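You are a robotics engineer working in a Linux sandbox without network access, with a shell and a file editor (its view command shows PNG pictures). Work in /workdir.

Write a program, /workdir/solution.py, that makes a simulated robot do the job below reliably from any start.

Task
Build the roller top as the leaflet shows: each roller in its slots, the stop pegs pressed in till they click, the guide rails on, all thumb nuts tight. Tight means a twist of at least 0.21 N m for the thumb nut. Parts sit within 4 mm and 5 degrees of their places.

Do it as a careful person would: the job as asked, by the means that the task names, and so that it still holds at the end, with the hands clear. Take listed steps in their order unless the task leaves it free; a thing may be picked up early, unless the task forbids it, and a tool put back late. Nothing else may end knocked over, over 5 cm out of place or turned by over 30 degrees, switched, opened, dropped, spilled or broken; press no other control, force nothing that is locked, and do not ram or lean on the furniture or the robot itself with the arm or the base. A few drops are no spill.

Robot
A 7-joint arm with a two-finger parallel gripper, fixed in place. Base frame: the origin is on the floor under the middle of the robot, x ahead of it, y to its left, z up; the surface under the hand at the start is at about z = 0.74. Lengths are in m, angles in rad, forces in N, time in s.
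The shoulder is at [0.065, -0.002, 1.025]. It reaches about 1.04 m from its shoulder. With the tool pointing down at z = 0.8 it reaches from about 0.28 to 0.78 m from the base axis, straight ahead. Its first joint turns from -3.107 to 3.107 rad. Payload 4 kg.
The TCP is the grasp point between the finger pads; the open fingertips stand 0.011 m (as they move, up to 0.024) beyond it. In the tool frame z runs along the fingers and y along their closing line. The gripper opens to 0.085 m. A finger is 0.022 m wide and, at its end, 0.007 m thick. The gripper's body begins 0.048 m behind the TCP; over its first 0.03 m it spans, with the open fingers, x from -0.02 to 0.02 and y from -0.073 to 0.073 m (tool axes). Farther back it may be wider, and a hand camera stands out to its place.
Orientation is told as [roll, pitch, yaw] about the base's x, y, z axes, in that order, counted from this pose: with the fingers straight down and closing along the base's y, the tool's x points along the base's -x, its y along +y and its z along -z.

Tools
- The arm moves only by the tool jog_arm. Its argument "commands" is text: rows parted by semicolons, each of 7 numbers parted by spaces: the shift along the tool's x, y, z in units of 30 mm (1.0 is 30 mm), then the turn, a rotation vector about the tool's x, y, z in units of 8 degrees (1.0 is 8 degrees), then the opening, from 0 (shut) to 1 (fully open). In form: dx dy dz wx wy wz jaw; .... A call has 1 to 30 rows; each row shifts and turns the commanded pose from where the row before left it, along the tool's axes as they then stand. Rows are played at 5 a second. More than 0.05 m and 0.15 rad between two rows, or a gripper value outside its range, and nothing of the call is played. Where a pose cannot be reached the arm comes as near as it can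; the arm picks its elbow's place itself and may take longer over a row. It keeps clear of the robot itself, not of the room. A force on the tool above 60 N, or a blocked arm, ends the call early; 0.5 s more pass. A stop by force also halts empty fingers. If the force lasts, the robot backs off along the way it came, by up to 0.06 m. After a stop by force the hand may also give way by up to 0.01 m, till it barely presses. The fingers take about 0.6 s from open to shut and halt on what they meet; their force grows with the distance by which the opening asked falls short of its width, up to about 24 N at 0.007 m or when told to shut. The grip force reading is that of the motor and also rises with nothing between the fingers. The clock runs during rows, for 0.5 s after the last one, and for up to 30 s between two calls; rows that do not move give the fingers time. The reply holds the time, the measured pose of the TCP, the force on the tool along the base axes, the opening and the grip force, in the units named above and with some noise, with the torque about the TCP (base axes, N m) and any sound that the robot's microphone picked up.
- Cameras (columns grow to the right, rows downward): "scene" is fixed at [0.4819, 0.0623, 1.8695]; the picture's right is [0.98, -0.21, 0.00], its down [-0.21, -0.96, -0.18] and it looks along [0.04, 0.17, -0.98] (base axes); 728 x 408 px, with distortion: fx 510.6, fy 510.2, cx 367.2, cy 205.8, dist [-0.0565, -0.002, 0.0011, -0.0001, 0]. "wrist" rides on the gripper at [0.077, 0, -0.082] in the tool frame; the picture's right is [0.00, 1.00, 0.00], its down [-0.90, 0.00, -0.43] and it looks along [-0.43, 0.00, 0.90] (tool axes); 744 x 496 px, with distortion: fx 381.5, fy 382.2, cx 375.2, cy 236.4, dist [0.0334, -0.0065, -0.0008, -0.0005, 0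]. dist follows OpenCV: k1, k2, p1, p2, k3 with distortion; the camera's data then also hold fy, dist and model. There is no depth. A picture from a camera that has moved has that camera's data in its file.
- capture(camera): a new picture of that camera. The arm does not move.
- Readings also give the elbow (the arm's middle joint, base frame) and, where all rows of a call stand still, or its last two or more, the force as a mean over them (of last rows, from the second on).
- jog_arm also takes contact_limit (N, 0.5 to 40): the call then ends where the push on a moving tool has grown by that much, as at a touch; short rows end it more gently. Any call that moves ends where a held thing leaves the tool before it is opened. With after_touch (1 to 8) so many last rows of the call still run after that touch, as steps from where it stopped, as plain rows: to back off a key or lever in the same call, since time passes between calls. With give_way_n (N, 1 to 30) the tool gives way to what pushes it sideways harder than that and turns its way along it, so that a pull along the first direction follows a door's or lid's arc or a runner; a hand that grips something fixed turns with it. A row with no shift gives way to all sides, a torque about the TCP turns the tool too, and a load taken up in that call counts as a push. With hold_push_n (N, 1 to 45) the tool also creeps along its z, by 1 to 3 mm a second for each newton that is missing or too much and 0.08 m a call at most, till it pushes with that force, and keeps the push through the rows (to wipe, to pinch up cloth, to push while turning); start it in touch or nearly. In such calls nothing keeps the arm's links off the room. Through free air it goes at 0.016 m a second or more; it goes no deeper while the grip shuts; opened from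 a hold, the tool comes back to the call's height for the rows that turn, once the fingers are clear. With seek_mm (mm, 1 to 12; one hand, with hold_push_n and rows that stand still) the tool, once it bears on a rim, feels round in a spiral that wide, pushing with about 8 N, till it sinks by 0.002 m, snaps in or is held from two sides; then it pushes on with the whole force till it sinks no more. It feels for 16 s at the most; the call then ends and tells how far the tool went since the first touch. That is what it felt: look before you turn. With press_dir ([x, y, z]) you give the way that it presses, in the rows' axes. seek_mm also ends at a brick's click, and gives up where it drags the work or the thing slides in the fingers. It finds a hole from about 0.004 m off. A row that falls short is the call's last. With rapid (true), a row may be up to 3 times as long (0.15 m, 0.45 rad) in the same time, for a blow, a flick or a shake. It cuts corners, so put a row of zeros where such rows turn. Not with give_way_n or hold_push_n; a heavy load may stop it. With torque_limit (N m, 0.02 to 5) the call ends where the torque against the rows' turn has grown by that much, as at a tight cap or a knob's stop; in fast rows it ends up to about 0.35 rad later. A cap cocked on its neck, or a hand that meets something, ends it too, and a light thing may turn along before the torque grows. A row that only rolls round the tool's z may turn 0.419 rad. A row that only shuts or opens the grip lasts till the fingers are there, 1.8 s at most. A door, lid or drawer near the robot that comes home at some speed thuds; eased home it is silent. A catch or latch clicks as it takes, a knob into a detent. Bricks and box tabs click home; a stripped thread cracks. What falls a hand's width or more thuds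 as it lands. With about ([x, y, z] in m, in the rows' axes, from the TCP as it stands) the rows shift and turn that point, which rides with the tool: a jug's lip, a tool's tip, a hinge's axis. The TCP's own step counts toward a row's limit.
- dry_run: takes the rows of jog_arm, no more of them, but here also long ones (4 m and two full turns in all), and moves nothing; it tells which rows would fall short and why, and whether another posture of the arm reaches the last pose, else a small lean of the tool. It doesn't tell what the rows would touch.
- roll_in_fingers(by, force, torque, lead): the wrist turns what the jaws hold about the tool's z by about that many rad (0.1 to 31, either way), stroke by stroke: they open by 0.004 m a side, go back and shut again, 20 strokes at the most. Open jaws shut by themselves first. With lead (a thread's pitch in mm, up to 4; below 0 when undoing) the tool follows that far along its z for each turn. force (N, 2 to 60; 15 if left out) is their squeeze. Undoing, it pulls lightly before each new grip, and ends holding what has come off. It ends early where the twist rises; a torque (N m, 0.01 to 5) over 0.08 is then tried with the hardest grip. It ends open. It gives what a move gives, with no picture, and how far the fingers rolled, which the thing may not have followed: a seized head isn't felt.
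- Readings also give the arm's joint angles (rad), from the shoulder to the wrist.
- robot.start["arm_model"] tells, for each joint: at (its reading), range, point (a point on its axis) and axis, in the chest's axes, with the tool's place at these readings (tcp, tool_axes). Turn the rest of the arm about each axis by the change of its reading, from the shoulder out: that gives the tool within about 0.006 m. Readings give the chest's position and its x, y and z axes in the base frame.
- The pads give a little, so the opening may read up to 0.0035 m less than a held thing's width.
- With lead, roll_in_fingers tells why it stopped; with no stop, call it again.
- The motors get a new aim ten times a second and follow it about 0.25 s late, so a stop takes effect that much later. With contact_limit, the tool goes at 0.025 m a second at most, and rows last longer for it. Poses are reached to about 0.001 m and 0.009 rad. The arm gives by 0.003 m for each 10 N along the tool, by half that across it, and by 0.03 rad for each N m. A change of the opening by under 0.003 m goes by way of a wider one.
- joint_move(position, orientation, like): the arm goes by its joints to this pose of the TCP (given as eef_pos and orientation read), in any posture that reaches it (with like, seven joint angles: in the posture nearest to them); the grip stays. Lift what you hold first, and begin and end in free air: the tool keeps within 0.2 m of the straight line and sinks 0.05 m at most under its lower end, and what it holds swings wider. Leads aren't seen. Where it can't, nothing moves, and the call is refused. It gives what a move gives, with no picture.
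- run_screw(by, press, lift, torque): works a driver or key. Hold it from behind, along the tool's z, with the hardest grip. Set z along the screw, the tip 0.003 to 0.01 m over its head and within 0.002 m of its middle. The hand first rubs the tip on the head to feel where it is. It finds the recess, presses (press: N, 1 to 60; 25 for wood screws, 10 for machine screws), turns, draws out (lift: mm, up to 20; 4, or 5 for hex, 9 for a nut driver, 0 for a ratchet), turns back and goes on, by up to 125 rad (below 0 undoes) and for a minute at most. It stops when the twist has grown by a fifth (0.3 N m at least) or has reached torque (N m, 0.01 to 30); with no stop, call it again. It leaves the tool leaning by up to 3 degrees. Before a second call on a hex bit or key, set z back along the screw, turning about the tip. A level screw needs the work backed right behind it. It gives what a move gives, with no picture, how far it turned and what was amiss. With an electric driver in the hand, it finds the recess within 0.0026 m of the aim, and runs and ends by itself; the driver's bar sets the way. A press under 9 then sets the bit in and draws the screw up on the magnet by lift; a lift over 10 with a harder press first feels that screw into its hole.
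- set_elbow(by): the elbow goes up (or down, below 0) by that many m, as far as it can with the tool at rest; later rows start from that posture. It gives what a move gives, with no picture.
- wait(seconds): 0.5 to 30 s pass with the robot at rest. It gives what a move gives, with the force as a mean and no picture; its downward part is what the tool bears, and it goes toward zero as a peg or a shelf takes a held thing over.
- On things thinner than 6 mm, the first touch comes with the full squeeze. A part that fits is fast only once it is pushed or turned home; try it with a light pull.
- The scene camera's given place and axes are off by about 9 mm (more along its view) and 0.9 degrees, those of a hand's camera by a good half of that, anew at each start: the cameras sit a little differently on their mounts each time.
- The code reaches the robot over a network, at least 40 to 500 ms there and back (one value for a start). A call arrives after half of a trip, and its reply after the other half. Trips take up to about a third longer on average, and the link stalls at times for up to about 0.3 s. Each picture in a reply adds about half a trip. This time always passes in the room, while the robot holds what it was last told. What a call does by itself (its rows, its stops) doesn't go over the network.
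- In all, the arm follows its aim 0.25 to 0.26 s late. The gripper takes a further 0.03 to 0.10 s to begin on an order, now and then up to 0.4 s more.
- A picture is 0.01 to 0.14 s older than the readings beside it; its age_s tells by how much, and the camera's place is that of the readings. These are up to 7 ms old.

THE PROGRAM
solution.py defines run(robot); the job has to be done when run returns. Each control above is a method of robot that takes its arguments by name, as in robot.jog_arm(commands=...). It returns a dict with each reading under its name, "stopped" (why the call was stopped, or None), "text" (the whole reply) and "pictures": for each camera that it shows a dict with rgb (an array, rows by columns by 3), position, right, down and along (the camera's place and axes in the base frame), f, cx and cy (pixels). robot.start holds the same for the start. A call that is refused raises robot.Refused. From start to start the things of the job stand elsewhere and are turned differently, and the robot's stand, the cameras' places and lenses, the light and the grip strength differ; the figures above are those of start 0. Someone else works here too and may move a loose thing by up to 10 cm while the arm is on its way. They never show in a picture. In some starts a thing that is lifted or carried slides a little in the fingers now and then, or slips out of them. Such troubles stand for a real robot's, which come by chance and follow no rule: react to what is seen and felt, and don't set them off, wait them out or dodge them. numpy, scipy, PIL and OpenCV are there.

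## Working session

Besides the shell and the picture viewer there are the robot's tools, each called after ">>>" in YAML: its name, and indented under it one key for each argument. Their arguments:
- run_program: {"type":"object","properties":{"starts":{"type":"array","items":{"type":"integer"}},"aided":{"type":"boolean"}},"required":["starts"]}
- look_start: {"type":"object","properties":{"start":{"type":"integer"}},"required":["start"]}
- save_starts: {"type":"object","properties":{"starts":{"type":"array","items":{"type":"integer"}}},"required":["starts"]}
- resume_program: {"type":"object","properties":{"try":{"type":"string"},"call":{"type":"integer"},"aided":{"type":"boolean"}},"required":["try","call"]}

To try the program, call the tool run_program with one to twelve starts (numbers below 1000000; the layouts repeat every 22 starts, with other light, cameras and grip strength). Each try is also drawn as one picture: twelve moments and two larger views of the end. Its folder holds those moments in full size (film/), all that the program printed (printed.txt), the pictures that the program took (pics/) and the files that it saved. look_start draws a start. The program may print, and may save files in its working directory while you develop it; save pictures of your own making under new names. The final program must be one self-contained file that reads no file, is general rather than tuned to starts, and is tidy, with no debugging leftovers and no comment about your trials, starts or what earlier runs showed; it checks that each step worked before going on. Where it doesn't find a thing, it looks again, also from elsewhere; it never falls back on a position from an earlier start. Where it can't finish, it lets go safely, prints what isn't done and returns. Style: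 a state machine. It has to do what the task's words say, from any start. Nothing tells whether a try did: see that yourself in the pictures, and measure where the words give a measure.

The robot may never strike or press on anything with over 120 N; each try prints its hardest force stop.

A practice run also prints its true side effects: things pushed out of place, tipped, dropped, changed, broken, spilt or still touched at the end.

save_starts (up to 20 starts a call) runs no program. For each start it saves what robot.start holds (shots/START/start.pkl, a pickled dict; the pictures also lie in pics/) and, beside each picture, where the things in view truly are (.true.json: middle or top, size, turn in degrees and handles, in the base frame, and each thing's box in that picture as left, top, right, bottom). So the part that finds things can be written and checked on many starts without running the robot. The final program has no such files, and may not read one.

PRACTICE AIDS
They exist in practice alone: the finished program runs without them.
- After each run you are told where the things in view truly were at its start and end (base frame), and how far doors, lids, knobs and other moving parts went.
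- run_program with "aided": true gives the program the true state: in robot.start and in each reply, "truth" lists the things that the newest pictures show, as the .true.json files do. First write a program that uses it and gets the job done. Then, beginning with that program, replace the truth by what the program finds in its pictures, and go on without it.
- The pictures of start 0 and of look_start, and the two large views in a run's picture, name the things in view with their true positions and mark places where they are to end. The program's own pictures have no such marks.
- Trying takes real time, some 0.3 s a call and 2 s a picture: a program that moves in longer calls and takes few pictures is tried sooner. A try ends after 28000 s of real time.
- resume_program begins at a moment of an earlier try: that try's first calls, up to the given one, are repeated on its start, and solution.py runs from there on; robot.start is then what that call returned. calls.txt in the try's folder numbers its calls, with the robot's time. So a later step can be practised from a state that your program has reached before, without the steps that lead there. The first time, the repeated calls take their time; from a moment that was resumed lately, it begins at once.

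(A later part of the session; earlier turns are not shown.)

>>> run_program:
  starts: [400,401,402,403,404,405,406,407,408,409,410]

```text
start 400: the program ran to its end; ended at 920 s after 407 calls; force stops 0; side effects: none; picture: runs/034_start400/film.png
truly, at the start (base frame, m): roller frame middle [0.531, 0.355, 0.77], turned -54.0 degrees; plain roller middle [0.265, 0.681, 0.76], turned -56.0 degrees; plain roller middle [0.332, 0.582, 0.76], turned -56.0 degrees; plain roller middle [0.706, 0.172, 0.76], turned -65.0 degrees; brake roller middle [0.366, 0.532, 0.76], turned -56.0 degrees; plain roller middle [0.757, 0.064, 0.76], turned -65.0 degrees; plain roller middle [0.299, 0.632, 0.76], turned -56.0 degrees; brake roller middle [0.732, 0.118, 0.76], turned -65.0 degrees; guide rail middle [0.344, 0.216, 0.748], turned -49.0 degrees; guide rail middle [0.361, 0.265, 0.748], turned -45.0 degrees; thumb nut middle [0.133, 0.557, 0.748], turned -82.0 degrees; thumb nut middle [0.188, 0.727, 0.748], turned -100.0 degrees; thumb nut middle [0.276, 0.411, 0.748], turned 164.0 degrees; thumb nut middle [0.097, 0.483, 0.748], turned -77.0 degrees; stop peg middle [0.493, 0.01, 0.765], turned 174.0 degrees; stop peg middle [0.83, -0.029, 0.765], turned -121.0 degrees
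truly, at the end (base frame, m): roller frame middle [0.531, 0.355, 0.77], turned -54.0 degrees; plain roller middle [0.44, 0.475, 0.764], turned -54.0 degrees; plain roller middle [0.494, 0.405, 0.764], turned -54.0 degrees; plain roller middle [0.546, 0.334, 0.764], turned -54.0 degrees; brake roller middle [0.598, 0.263, 0.764], turned -54.0 degrees; plain roller middle [0.573, 0.298, 0.764], turned -54.0 degrees; plain roller middle [0.467, 0.439, 0.764], turned -54.0 degrees; brake roller middle [0.52, 0.368, 0.764], turned -54.0 degrees; guide rail middle [0.472, 0.312, 0.782], turned -54.0 degrees; guide rail middle [0.589, 0.398, 0.782], turned -54.0 degrees; thumb nut middle [0.665, 0.294, 0.798], turned 170.0 degrees; thumb nut middle [0.513, 0.501, 0.798], turned -123.0 degrees; thumb nut middle [0.548, 0.209, 0.798], turned 71.0 degrees; thumb nut middle [0.396, 0.415, 0.798], turned -139.0 degrees; stop peg middle [0.601, 0.211, 0.777], turned -164.0 degrees; stop peg middle [0.647, 0.244, 0.777], turned -100.0 degrees
The roller top is built.

start 401: the program ran to its end; ended at 1048 s after 395 calls; force stops 0; side effects: none; picture: runs/034_start401/film.png
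truly, at the start (base frame, m): roller frame middle [0.565, 0.25, 0.77], turned -49.0 degrees; plain roller middle [0.223, 0.508, 0.76], turned -31.0 degrees; plain roller middle [0.326, 0.446, 0.76], turned -31.0 degrees; plain roller middle [0.79, 0.087, 0.76], turned -66.0 degrees; brake roller middle [0.378, 0.415, 0.76], turned -31.0 degrees; plain roller middle [0.838, -0.023, 0.76], turned -66.0 degrees; plain roller middle [0.275, 0.477, 0.76], turned -31.0 degrees; brake roller middle [0.814, 0.032, 0.76], turned -66.0 degrees; guide rail middle [0.402, 0.076, 0.748], turned -45.0 degrees; guide rail middle [0.402, 0.118, 0.748], turned -45.0 degrees; thumb nut middle [0.341, 0.276, 0.748], turned -3.0 degrees; thumb nut middle [0.056, 0.471, 0.748], turned 100.0 degrees; thumb nut middle [0.365, 0.054, 0.748], turned -137.0 degrees; thumb nut middle [0.415, 0.204, 0.748], turned -78.0 degrees; stop peg middle [0.779, -0.16, 0.765], turned -168.0 degrees; stop peg middle [0.658, -0.197, 0.765], turned 118.0 degrees
truly, at the end (base frame, m): roller frame middle [0.565, 0.25, 0.77], turned -49.0 degrees; plain roller middle [0.467, 0.363, 0.764], turned -49.0 degrees; plain roller middle [0.581, 0.23, 0.764], turned -49.0 degrees; plain roller middle [0.495, 0.33, 0.764], turned -49.0 degrees; brake roller middle [0.639, 0.163, 0.764], turned -49.0 degrees; plain roller middle [0.612, 0.197, 0.764], turned -49.0 degrees; plain roller middle [0.523, 0.296, 0.764], turned -49.0 degrees; brake roller middle [0.553, 0.264, 0.764], turned -49.0 degrees; guide rail middle [0.511, 0.202, 0.782], turned -49.0 degrees; guide rail middle [0.62, 0.297, 0.782], turned -49.0 degrees; thumb nut middle [0.594, 0.106, 0.798], turned -85.0 degrees; thumb nut middle [0.704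, 0.201, 0.798], turned -28.0 degrees; thumb nut middle [0.426, 0.299, 0.798], turned -160.0 degrees; thumb nut middle [0.536, 0.394, 0.798], turned -86.0 degrees; stop peg middle [0.69, 0.149, 0.777], turned -142.0 degrees; stop peg middle [0.647, 0.112, 0.777], turned 144.0 degrees
The roller top is built.

start 402: the program ran to its end; ended at 937 s after 411 calls; force stops 0; side effects: none; picture: runs/034_start402/film.png
truly, at the start (base frame, m): roller frame middle [0.58, 0.315, 0.77], turned -38.0 degrees; plain roller middle [0.267, 0.584, 0.76], turned -32.0 degrees; plain roller middle [0.369, 0.52, 0.76], turned -32.0 degrees; plain roller middle [0.736, 0.118, 0.76], turned -34.0 degrees; brake roller middle [0.42, 0.488, 0.76], turned -32.0 degrees; plain roller middle [0.836, 0.051, 0.76], turned -34.0 degrees; plain roller middle [0.318, 0.552, 0.76], turned -32.0 degrees; brake roller middle [0.786, 0.085, 0.76], turned -34.0 degrees; guide rail middle [0.482, 0.037, 0.748], turned -45.0 degrees; guide rail middle [0.465, 0.202, 0.748], turned -42.0 degrees; thumb nut middle [0.202, 0.469, 0.748], turned -21.0 degrees; thumb nut middle [0.209, 0.683, 0.748], turned -138.0 degrees; thumb nut middle [0.092, 0.497, 0.748], turned 155.0 degrees; thumb nut middle [0.352, 0.236, 0.748], turned -137.0 degrees; stop peg middle [0.667, 0.012, 0.765], turned 98.0 degrees; stop peg middle [0.515, 0.078, 0.765], turned 178.0 degrees
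truly, at the end (base frame, m): roller frame middle [0.58, 0.315, 0.77], turned -38.0 degrees; plain roller middle [0.461, 0.407, 0.764], turned -38.0 degrees; plain roller middle [0.531, 0.353, 0.764], turned -38.0 degrees; plain roller middle [0.495, 0.38, 0.764], turned -38.0 degrees; brake roller middle [0.669, 0.243, 0.764], turned -38.0 degrees; plain roller middle [0.635, 0.271, 0.764], turned -38.0 degrees; plain roller middle [0.599, 0.299, 0.764], turned -38.0 degrees; brake roller middle [0.566, 0.326, 0.764], turned -38.0 degrees; guide rail middle [0.534, 0.258, 0.782], turned -38.0 degrees; guide rail middle [0.624, 0.371, 0.782], turned -38.0 degrees; thumb nut middle [0.434, 0.337, 0.798], turned -95.0 degrees; thumb nut middle [0.636, 0.179, 0.798], turned 117.0 degrees; thumb nut middle [0.524, 0.451, 0.798], turned 56.0 degrees; thumb nut middle [0.725, 0.293, 0.798], turned -165.0 degrees; stop peg middle [0.721, 0.239, 0.777], turned 119.0 degrees; stop peg middle [0.687, 0.195, 0.777], turned -175.0 degrees
The roller top is built.

start 403: the program ran to its end; ended at 1085 s after 415 calls; force stops 0; side effects: none; picture: runs/034_start403/film.png
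truly, at the start (base frame, m): roller frame middle [0.481, 0.283, 0.77], turned -47.0 degrees; plain roller middle [0.194, 0.627, 0.76], turned -60.0 degrees; plain roller middle [0.254, 0.523, 0.76], turned -60.0 degrees; plain roller middle [0.67, 0.152, 0.76], turned -46.0 degrees; brake roller middle [0.284, 0.471, 0.76], turned -60.0 degrees; plain roller middle [0.754, 0.066, 0.76], turned -46.0 degrees; plain roller middle [0.224, 0.575, 0.76], turned -60.0 degrees; brake roller middle [0.712, 0.109, 0.76], turned -46.0 degrees; guide rail middle [0.332, 0.166, 0.748], turned 132.0 degrees; guide rail middle [0.37, 0.19, 0.748], turned -45.0 degrees; thumb nut middle [0.074, 0.486, 0.748], turned -78.0 degrees; thumb nut middle [0.193, 0.373, 0.748], turned 87.0 degrees; thumb nut middle [0.112, 0.431, 0.748], turned 47.0 degrees; thumb nut middle [0.197, 0.225, 0.748], turned -26.0 degrees; stop peg middle [0.698, -0.101, 0.765], turned -20.0 degrees; stop peg middle [0.62, 0.043, 0.765], turned 45.0 degrees
truly, at the end (base frame, m): roller frame middle [0.48, 0.283, 0.77], turned -47.0 degrees; plain roller middle [0.377, 0.392, 0.764], turned -46.0 degrees; plain roller middle [0.497, 0.264, 0.764], turned -46.0 degrees; plain roller middle [0.528, 0.231, 0.764], turned -47.0 degrees; brake roller middle [0.557, 0.199, 0.764], turned -47.0 degrees; plain roller middle [0.407, 0.359, 0.764], turned -47.0 degrees; plain roller middle [0.437, 0.328, 0.764], turned -47.0 degrees; brake roller middle [0.467, 0.296, 0.764], turned -47.0 degrees; guide rail middle [0.427, 0.233, 0.782], turned 133.0 degrees; guide rail middle [0.533, 0.333, 0.782], turned -47.0 degrees; thumb nut middle [0.621, 0.239, 0.798], turned -170.0 degrees; thumb nut middle [0.515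, 0.14, 0.798], turned -27.0 degrees; thumb nut middle [0.445, 0.426, 0.798], turned -37.0 degrees; thumb nut middle [0.34, 0.326, 0.798], turned -64.0 degrees; stop peg middle [0.609, 0.187, 0.777], turned 8.0 degrees; stop peg middle [0.568, 0.149, 0.777], turned 58.0 degrees
The roller top is built.

start 404: the program ran to its end; ended at 1049 s after 419 calls; force stops 0; side effects: none; picture: runs/034_start404/film.png
truly, at the start (base frame, m): roller frame middle [0.543, 0.362, 0.77], turned -36.0 degrees; plain roller middle [0.233, 0.69, 0.76], turned -45.0 degrees; plain roller middle [0.318, 0.606, 0.76], turned -45.0 degrees; plain roller middle [0.771, 0.197, 0.76], turned -13.0 degrees; brake roller middle [0.361, 0.563, 0.76], turned -45.0 degrees; plain roller middle [0.888, 0.17, 0.76], turned -13.0 degrees; plain roller middle [0.276, 0.648, 0.76], turned -45.0 degrees; brake roller middle [0.83, 0.184, 0.76], turned -13.0 degrees; guide rail middle [0.411, 0.202, 0.748], turned -44.0 degrees; guide rail middle [0.449, 0.266, 0.748], turned -46.0 degrees; thumb nut middle [0.095, 0.53, 0.748], turned 159.0 degrees; thumb nut middle [0.024, 0.574, 0.748], turned -47.0 degrees; thumb nut middle [0.134, 0.615, 0.748], turned -126.0 degrees; thumb nut middle [0.143, 0.492, 0.748], turned 49.0 degrees; stop peg middle [0.723, -0.015, 0.765], turned -135.0 degrees; stop peg middle [0.764, 0.056, 0.765], turned -150.0 degrees
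truly, at the end (base frame, m): roller frame middle [0.543, 0.362, 0.77], turned -36.0 degrees; plain roller middle [0.421, 0.45, 0.764], turned -36.0 degrees; plain roller middle [0.492, 0.398, 0.764], turned -36.0 degrees; plain roller middle [0.456, 0.424, 0.764], turned -36.0 degrees; brake roller middle [0.634, 0.293, 0.764], turned -36.0 degrees; plain roller middle [0.6, 0.321, 0.764], turned -36.0 degrees; plain roller middle [0.563, 0.346, 0.764], turned -36.0 degrees; brake roller middle [0.529, 0.373, 0.764], turned -36.0 degrees; guide rail middle [0.586, 0.42, 0.782], turned -36.0 degrees; guide rail middle [0.5, 0.303, 0.782], turned -36.0 degrees; thumb nut middle [0.396, 0.379, 0.798], turned 81.0 degrees; thumb nut middle [0.603, 0.227, 0.798], turned -169.0 degrees; thumb nut middle [0.482, 0.496, 0.798], turned 150.0 degrees; thumb nut middle [0.689, 0.344, 0.798], turned -29.0 degrees; stop peg middle [0.653, 0.246, 0.777], turned -111.0 degrees; stop peg middle [0.687, 0.291, 0.777], turned -126.0 degrees
The roller top is built.

start 405: the program ran to its end; ended at 940 s after 411 calls; force stops 0; side effects: none; picture: runs/034_start405/film.png
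truly, at the start (base frame, m): roller frame middle [0.549, 0.379, 0.77], turned -43.0 degrees; plain roller middle [0.263, 0.717, 0.76], turned -50.0 degrees; plain roller middle [0.34, 0.626, 0.76], turned -50.0 degrees; plain roller middle [0.743, 0.225, 0.76], turned -42.0 degrees; brake roller middle [0.379, 0.58, 0.76], turned -50.0 degrees; plain roller middle [0.832, 0.145, 0.76], turned -42.0 degrees; plain roller middle [0.302, 0.671, 0.76], turned -50.0 degrees; brake roller middle [0.787, 0.185, 0.76], turned -42.0 degrees; guide rail middle [0.448, 0.15, 0.748], turned 139.0 degrees; guide rail middle [0.41, 0.303, 0.748], turned -52.0 degrees; thumb nut middle [0.04, 0.597, 0.748], turned 117.0 degrees; thumb nut middle [0.257, 0.446, 0.748], turned -123.0 degrees; thumb nut middle [0.217, 0.374, 0.748], turned 114.0 degrees; thumb nut middle [0.165, 0.503, 0.748], turned 20.0 degrees; stop peg middle [0.553, 0.146, 0.765], turned -118.0 degrees; stop peg middle [0.691, 0.08, 0.765], turned -153.0 degrees
truly, at the end (base frame, m): roller frame middle [0.549, 0.379, 0.77], turned -43.0 degrees; plain roller middle [0.47, 0.451, 0.764], turned -43.0 degrees; plain roller middle [0.568, 0.362, 0.764], turned -42.0 degrees; plain roller middle [0.602, 0.333, 0.764], turned -43.0 degrees; brake roller middle [0.633, 0.301, 0.764], turned -43.0 degrees; plain roller middle [0.438, 0.482, 0.764], turned -43.0 degrees; plain roller middle [0.503, 0.421, 0.764], turned -43.0 degrees; brake roller middle [0.535, 0.392, 0.764], turned -43.0 degrees; guide rail middle [0.5, 0.326, 0.782], turned 137.0 degrees; guide rail middle [0.598, 0.432, 0.782], turned -42.0 degrees; thumb nut middle [0.504, 0.519, 0.798], turned 26.0 degrees; thumb nut middle [0.406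, 0.413, 0.798], turned 177.0 degrees; thumb nut middle [0.692, 0.346, 0.798], turned 39.0 degrees; thumb nut middle [0.594, 0.239, 0.798], turned -87.0 degrees; stop peg middle [0.646, 0.252, 0.777], turned -115.0 degrees; stop peg middle [0.684, 0.293, 0.777], turned -136.0 degrees
The roller top is built.

start 406: the program ran to its end; ended at 1026 s after 416 calls; force stops 0; side effects: none; picture: runs/034_start406/film.png
truly, at the start (base frame, m): roller frame middle [0.522, 0.41, 0.77], turned -36.0 degrees; plain roller middle [0.238, 0.736, 0.76], turned -38.0 degrees; plain roller middle [0.333, 0.663, 0.76], turned -38.0 degrees; plain roller middle [0.734, 0.228, 0.76], turned -43.0 degrees; brake roller middle [0.38, 0.626, 0.76], turned -38.0 degrees; plain roller middle [0.823, 0.147, 0.76], turned -43.0 degrees; plain roller middle [0.286, 0.7, 0.76], turned -38.0 degrees; brake roller middle [0.778, 0.188, 0.76], turned -43.0 degrees; guide rail middle [0.372, 0.258, 0.748], turned -44.0 degrees; guide rail middle [0.406, 0.305, 0.748], turned -44.0 degrees; thumb nut middle [0.22, 0.544, 0.748], turned -12.0 degrees; thumb nut middle [0.097, 0.532, 0.748], turned -145.0 degrees; thumb nut middle [0.088, 0.597, 0.748], turned 5.0 degrees; thumb nut middle [0.212, 0.473, 0.748], turned 0.0 degrees; stop peg middle [0.509, 0.083, 0.765], turned 44.0 degrees
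truly, at the end (base frame, m): roller frame middle [0.522, 0.41, 0.77], turned -36.0 degrees; plain roller middle [0.4, 0.498, 0.764], turned -36.0 degrees; plain roller middle [0.471, 0.445, 0.764], turned -36.0 degrees; plain roller middle [0.542, 0.394, 0.764], turned -35.0 degrees; brake roller middle [0.614, 0.342, 0.764], turned -35.0 degrees; plain roller middle [0.435, 0.472, 0.764], turned -36.0 degrees; plain roller middle [0.579, 0.368, 0.764], turned -36.0 degrees; brake roller middle [0.507, 0.42, 0.764], turned -36.0 degrees; guide rail middle [0.564, 0.469, 0.782], turned -36.0 degrees; guide rail middle [0.479, 0.351, 0.782], turned -36.0 degrees; thumb nut middle [0.584, 0.276, 0.798], turned -104.0 degrees; thumb nut middle [0.375, 0.425, 0.798], turned 133.0 degrees; thumb nut middle [0.46, 0.543, 0.798], turned -57.0 degrees; thumb nut middle [0.668, 0.394, 0.798], turned -66.0 degrees; stop peg middle [0.666, 0.341, 0.777], turned -6.0 degrees; stop peg middle [0.634, 0.295, 0.777], turned 53.0 degrees
The roller top is built.

start 407: the program ran to its end; ended at 936 s after 412 calls; force stops 0; side effects: none; picture: runs/034_start407/film.png
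truly, at the start (base frame, m): roller frame middle [0.562, 0.231, 0.77], turned -53.0 degrees; plain roller middle [0.252, 0.54, 0.76], turned -45.0 degrees; plain roller middle [0.337, 0.456, 0.76], turned -45.0 degrees; plain roller middle [0.767, 0.049, 0.76], turned -29.0 degrees; brake roller middle [0.379, 0.413, 0.76], turned -45.0 degrees; plain roller middle [0.871, -0.01, 0.76], turned -29.0 degrees; plain roller middle [0.294, 0.498, 0.76], turned -45.0 degrees; brake roller middle [0.819, 0.02, 0.76], turned -29.0 degrees; guide rail middle [0.412, 0.077, 0.748], turned -44.0 degrees; guide rail middle [0.435, 0.132, 0.748], turned -41.0 degrees; thumb nut middle [0.25, 0.363, 0.748], turned 74.0 degrees; thumb nut middle [0.121, 0.451, 0.748], turned 173.0 degrees; thumb nut middle [0.231, 0.229, 0.748], turned 47.0 degrees; thumb nut middle [0.294, 0.282, 0.748], turned 159.0 degrees; stop peg middle [0.577, -0.034, 0.765], turned 132.0 degrees; stop peg middle [0.738, -0.136, 0.765], turned 135.0 degrees
truly, at the end (base frame, m): roller frame middle [0.562, 0.231, 0.77], turned -53.0 degrees; plain roller middle [0.471, 0.35, 0.764], turned -53.0 degrees; plain roller middle [0.578, 0.21, 0.764], turned -53.0 degrees; plain roller middle [0.497, 0.315, 0.764], turned -53.0 degrees; brake roller middle [0.631, 0.14, 0.764], turned -53.0 degrees; plain roller middle [0.604, 0.174, 0.764], turned -53.0 degrees; plain roller middle [0.523, 0.279, 0.764], turned -53.0 degrees; brake roller middle [0.552, 0.246, 0.764], turned -53.0 degrees; guide rail middle [0.504, 0.187, 0.782], turned -53.0 degrees; guide rail middle [0.62, 0.274, 0.782], turned -53.0 degrees; thumb nut middle [0.542, 0.377, 0.798], turned 25.0 degrees; thumb nut middle [0.697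, 0.173, 0.798], turned 62.0 degrees; thumb nut middle [0.427, 0.289, 0.798], turned -2.0 degrees; thumb nut middle [0.582, 0.085, 0.798], turned 80.0 degrees; stop peg middle [0.635, 0.088, 0.777], turned 154.0 degrees; stop peg middle [0.68, 0.122, 0.777], turned 157.0 degrees
The roller top is built.

start 408: the program ran to its end; ended at 930 s after 406 calls; force stops 0; side effects: none; picture: runs/034_start408/film.png
truly, at the start (base frame, m): roller frame middle [0.503, 0.388, 0.77], turned -38.0 degrees; plain roller middle [0.213, 0.714, 0.76], turned -28.0 degrees; plain roller middle [0.318, 0.657, 0.76], turned -28.0 degrees; plain roller middle [0.668, 0.21, 0.76], turned -33.0 degrees; brake roller middle [0.371, 0.628, 0.76], turned -28.0 degrees; plain roller middle [0.768, 0.144, 0.76], turned -33.0 degrees; plain roller middle [0.266, 0.686, 0.76], turned -28.0 degrees; brake roller middle [0.718, 0.177, 0.76], turned -33.0 degrees; guide rail middle [0.331, 0.281, 0.748], turned 130.0 degrees; guide rail middle [0.365, 0.32, 0.748], turned -45.0 degrees; thumb nut middle [0.145, 0.572, 0.748], turned 61.0 degrees; thumb nut middle [0.238, 0.493, 0.748], turned 15.0 degrees; thumb nut middle [0.112, 0.531, 0.748], turned 5.0 degrees; thumb nut middle [0.156, 0.446, 0.748], turned 100.0 degrees; stop peg middle [0.527, 0.073, 0.765], turned 2.0 degrees; stop peg middle [0.493, 0.159, 0.765], turned -91.0 degrees
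truly, at the end (base frame, m): roller frame middle [0.503, 0.388, 0.77], turned -38.0 degrees; plain roller middle [0.384, 0.481, 0.764], turned -38.0 degrees; plain roller middle [0.453, 0.426, 0.764], turned -38.0 degrees; plain roller middle [0.523, 0.372, 0.764], turned -38.0 degrees; brake roller middle [0.488, 0.398, 0.764], turned -38.0 degrees; plain roller middle [0.559, 0.347, 0.764], turned -37.0 degrees; plain roller middle [0.418, 0.453, 0.764], turned -38.0 degrees; brake roller middle [0.593, 0.318, 0.764], turned -38.0 degrees; guide rail middle [0.458, 0.33, 0.782], turned 142.0 degrees; guide rail middle [0.547, 0.447, 0.782], turned -38.0 degrees; thumb nut middle [0.648, 0.367, 0.798], turned -12.0 degrees; thumb nut middle [0.56, 0.253, 0.798], turned -74.0 degrees; thumb nut middle [0.446, 0.524, 0.798], turned -39.0 degrees; thumb nut middle [0.357, 0.409, 0.798], turned 43.0 degrees; stop peg middle [0.645, 0.314, 0.777], turned 25.0 degrees; stop peg middle [0.611, 0.27, 0.777], turned -84.0 degrees
The roller top is built.

start 409: the program ran to its end; ended at 1065 s after 423 calls; force stops 0; side effects: none; picture: runs/034_start409/film.png
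truly, at the start (base frame, m): roller frame middle [0.572, 0.401, 0.77], turned -43.0 degrees; plain roller middle [0.272, 0.673, 0.76], turned -47.0 degrees; plain roller middle [0.353, 0.584, 0.76], turned -47.0 degrees; plain roller middle [0.746, 0.226, 0.76], turned -54.0 degrees; brake roller middle [0.394, 0.54, 0.76], turned -47.0 degrees; plain roller middle [0.817, 0.13, 0.76], turned -54.0 degrees; plain roller middle [0.313, 0.629, 0.76], turned -47.0 degrees; brake roller middle [0.782, 0.178, 0.76], turned -54.0 degrees; guide rail middle [0.464, 0.261, 0.748], turned 135.0 degrees; guide rail middle [0.494, 0.312, 0.748], turned -43.0 degrees; thumb nut middle [0.319, 0.804, 0.748], turned -116.0 degrees; thumb nut middle [0.275, 0.756, 0.748], turned 69.0 degrees; thumb nut middle [0.124, 0.561, 0.748], turned -46.0 degrees; thumb nut middle [0.224, 0.449, 0.748], turned 151.0 degrees; stop peg middle [0.534, 0.123, 0.765], turned -21.0 degrees; stop peg middle [0.604, 0.055, 0.765], turned 136.0 degrees
truly, at the end (base frame, m): roller frame middle [0.572, 0.401, 0.77], turned -43.0 degrees; plain roller middle [0.462, 0.504, 0.764], turned -43.0 degrees; plain roller middle [0.59, 0.382, 0.764], turned -43.0 degrees; plain roller middle [0.623, 0.353, 0.764], turned -43.0 degrees; brake roller middle [0.654, 0.322, 0.764], turned -43.0 degrees; plain roller middle [0.495, 0.474, 0.764], turned -43.0 degrees; plain roller middle [0.527, 0.443, 0.764], turned -43.0 degrees; brake roller middle [0.559, 0.413, 0.764], turned -43.0 degrees; guide rail middle [0.621, 0.454, 0.782], turned 137.0 degrees; guide rail middle [0.521, 0.348, 0.782], turned -43.0 degrees; thumb nut middle [0.715, 0.366, 0.798], turned 97.0 degrees; thumb nut middle [0.528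, 0.541, 0.798], turned 12.0 degrees; thumb nut middle [0.615, 0.26, 0.798], turned -145.0 degrees; thumb nut middle [0.429, 0.436, 0.798], turned 108.0 degrees; stop peg middle [0.706, 0.313, 0.777], turned -5.0 degrees; stop peg middle [0.668, 0.272, 0.777], turned 153.0 degrees
The roller top is built.

start 410: the program ran to its end; ended at 926 s after 413 calls; force stops 0; side effects: none; picture: runs/034_start410/film.png
truly, at the start (base frame, m): roller frame middle [0.482, 0.302, 0.77], turned -42.0 degrees; plain roller middle [0.216, 0.617, 0.76], turned -56.0 degrees; plain roller middle [0.283, 0.518, 0.76], turned -56.0 degrees; plain roller middle [0.626, 0.069, 0.76], turned -39.0 degrees; brake roller middle [0.316, 0.468, 0.76], turned -56.0 degrees; plain roller middle [0.72, -0.006, 0.76], turned -39.0 degrees; plain roller middle [0.249, 0.567, 0.76], turned -56.0 degrees; brake roller middle [0.673, 0.031, 0.76], turned -39.0 degrees; guide rail middle [0.355, 0.085, 0.748], turned -52.0 degrees; guide rail middle [0.323, 0.271, 0.748], turned -43.0 degrees; thumb nut middle [0.052, 0.461, 0.748], turned -119.0 degrees; thumb nut middle [0.199, 0.724, 0.748], turned 68.0 degrees; thumb nut middle [0.19, 0.319, 0.748], turned -10.0 degrees; thumb nut middle [0.062, 0.548, 0.748], turned 115.0 degrees; stop peg middle [0.843, 0.117, 0.765], turned -16.0 degrees; stop peg middle [0.625, -0.101, 0.765], turned -155.0 degrees
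truly, at the end (base frame, m): roller frame middle [0.482, 0.302, 0.77], turned -42.0 degrees; plain roller middle [0.371, 0.403, 0.764], turned -42.0 degrees; plain roller middle [0.435, 0.344, 0.764], turned -42.0 degrees; plain roller middle [0.501, 0.285, 0.764], turned -42.0 degrees; brake roller middle [0.566, 0.225, 0.764], turned -42.0 degrees; plain roller middle [0.403, 0.373, 0.764], turned -42.0 degrees; plain roller middle [0.535, 0.255, 0.764], turned -42.0 degrees; brake roller middle [0.469, 0.315, 0.764], turned -42.0 degrees; guide rail middle [0.434, 0.249, 0.782], turned -42.0 degrees; guide rail middle [0.531, 0.357, 0.782], turned -42.0 degrees; thumb nut middle [0.528, 0.163, 0.798], turned 116.0 degrees; thumb nut middle [0.626, 0.27, 0.798], turned -87.0 degrees; thumb nut middle [0.338, 0.334, 0.798], turned -76.0 degrees; thumb nut middle [0.436, 0.442, 0.798], turned 19.0 degrees; stop peg middle [0.618, 0.217, 0.777], turned 2.0 degrees; stop peg middle [0.581, 0.175, 0.777], turned -120.0 degrees
The roller top is built.
```

View /workdir/runs/034_start409/film.png

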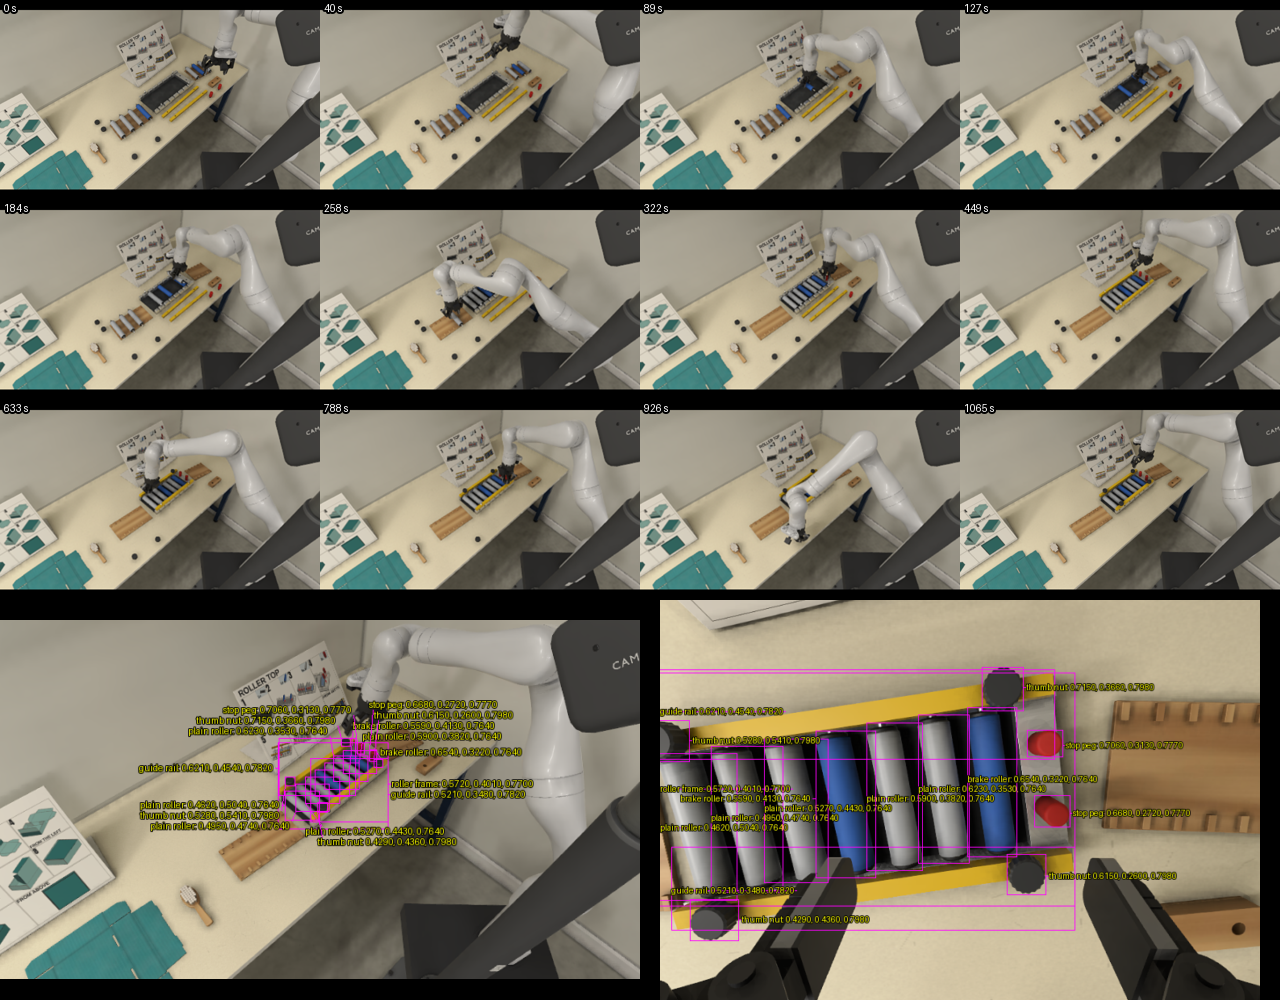

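```bash
cd /workdir && for d in runs/034_*; do echo "$d: $(cat $d/printed.txt | tr '\n' '|')"; done; ls runs/034_start409 runs/034_start409/film | head -40
```

```text
runs/034_start400: The roller top is built.|
runs/034_start401: The roller top is built.|
runs/034_start402: The roller top is built.|
runs/034_start403: The roller top is built.|
runs/034_start404: The roller top is built.|
runs/034_start405: The roller top is built.|
runs/034_start406: The roller top is built.|
runs/034_start407: The roller top is built.|
runs/034_start408: The roller top is built.|
runs/034_start409: The roller top is built.|
runs/034_start410: The roller top is built.|
runs/034_start409:
calls.txt
film
film.png
pics
printed.txt
solution.py

runs/034_start409/film:
00_0s.png
01_40s.png
02_89s.png
03_127s.png
04_184s.png
05_258s.png
06_322s.png
07_449s.png
08_633s.png
09_788s.png
10_926s.png
11_1065s.png
```

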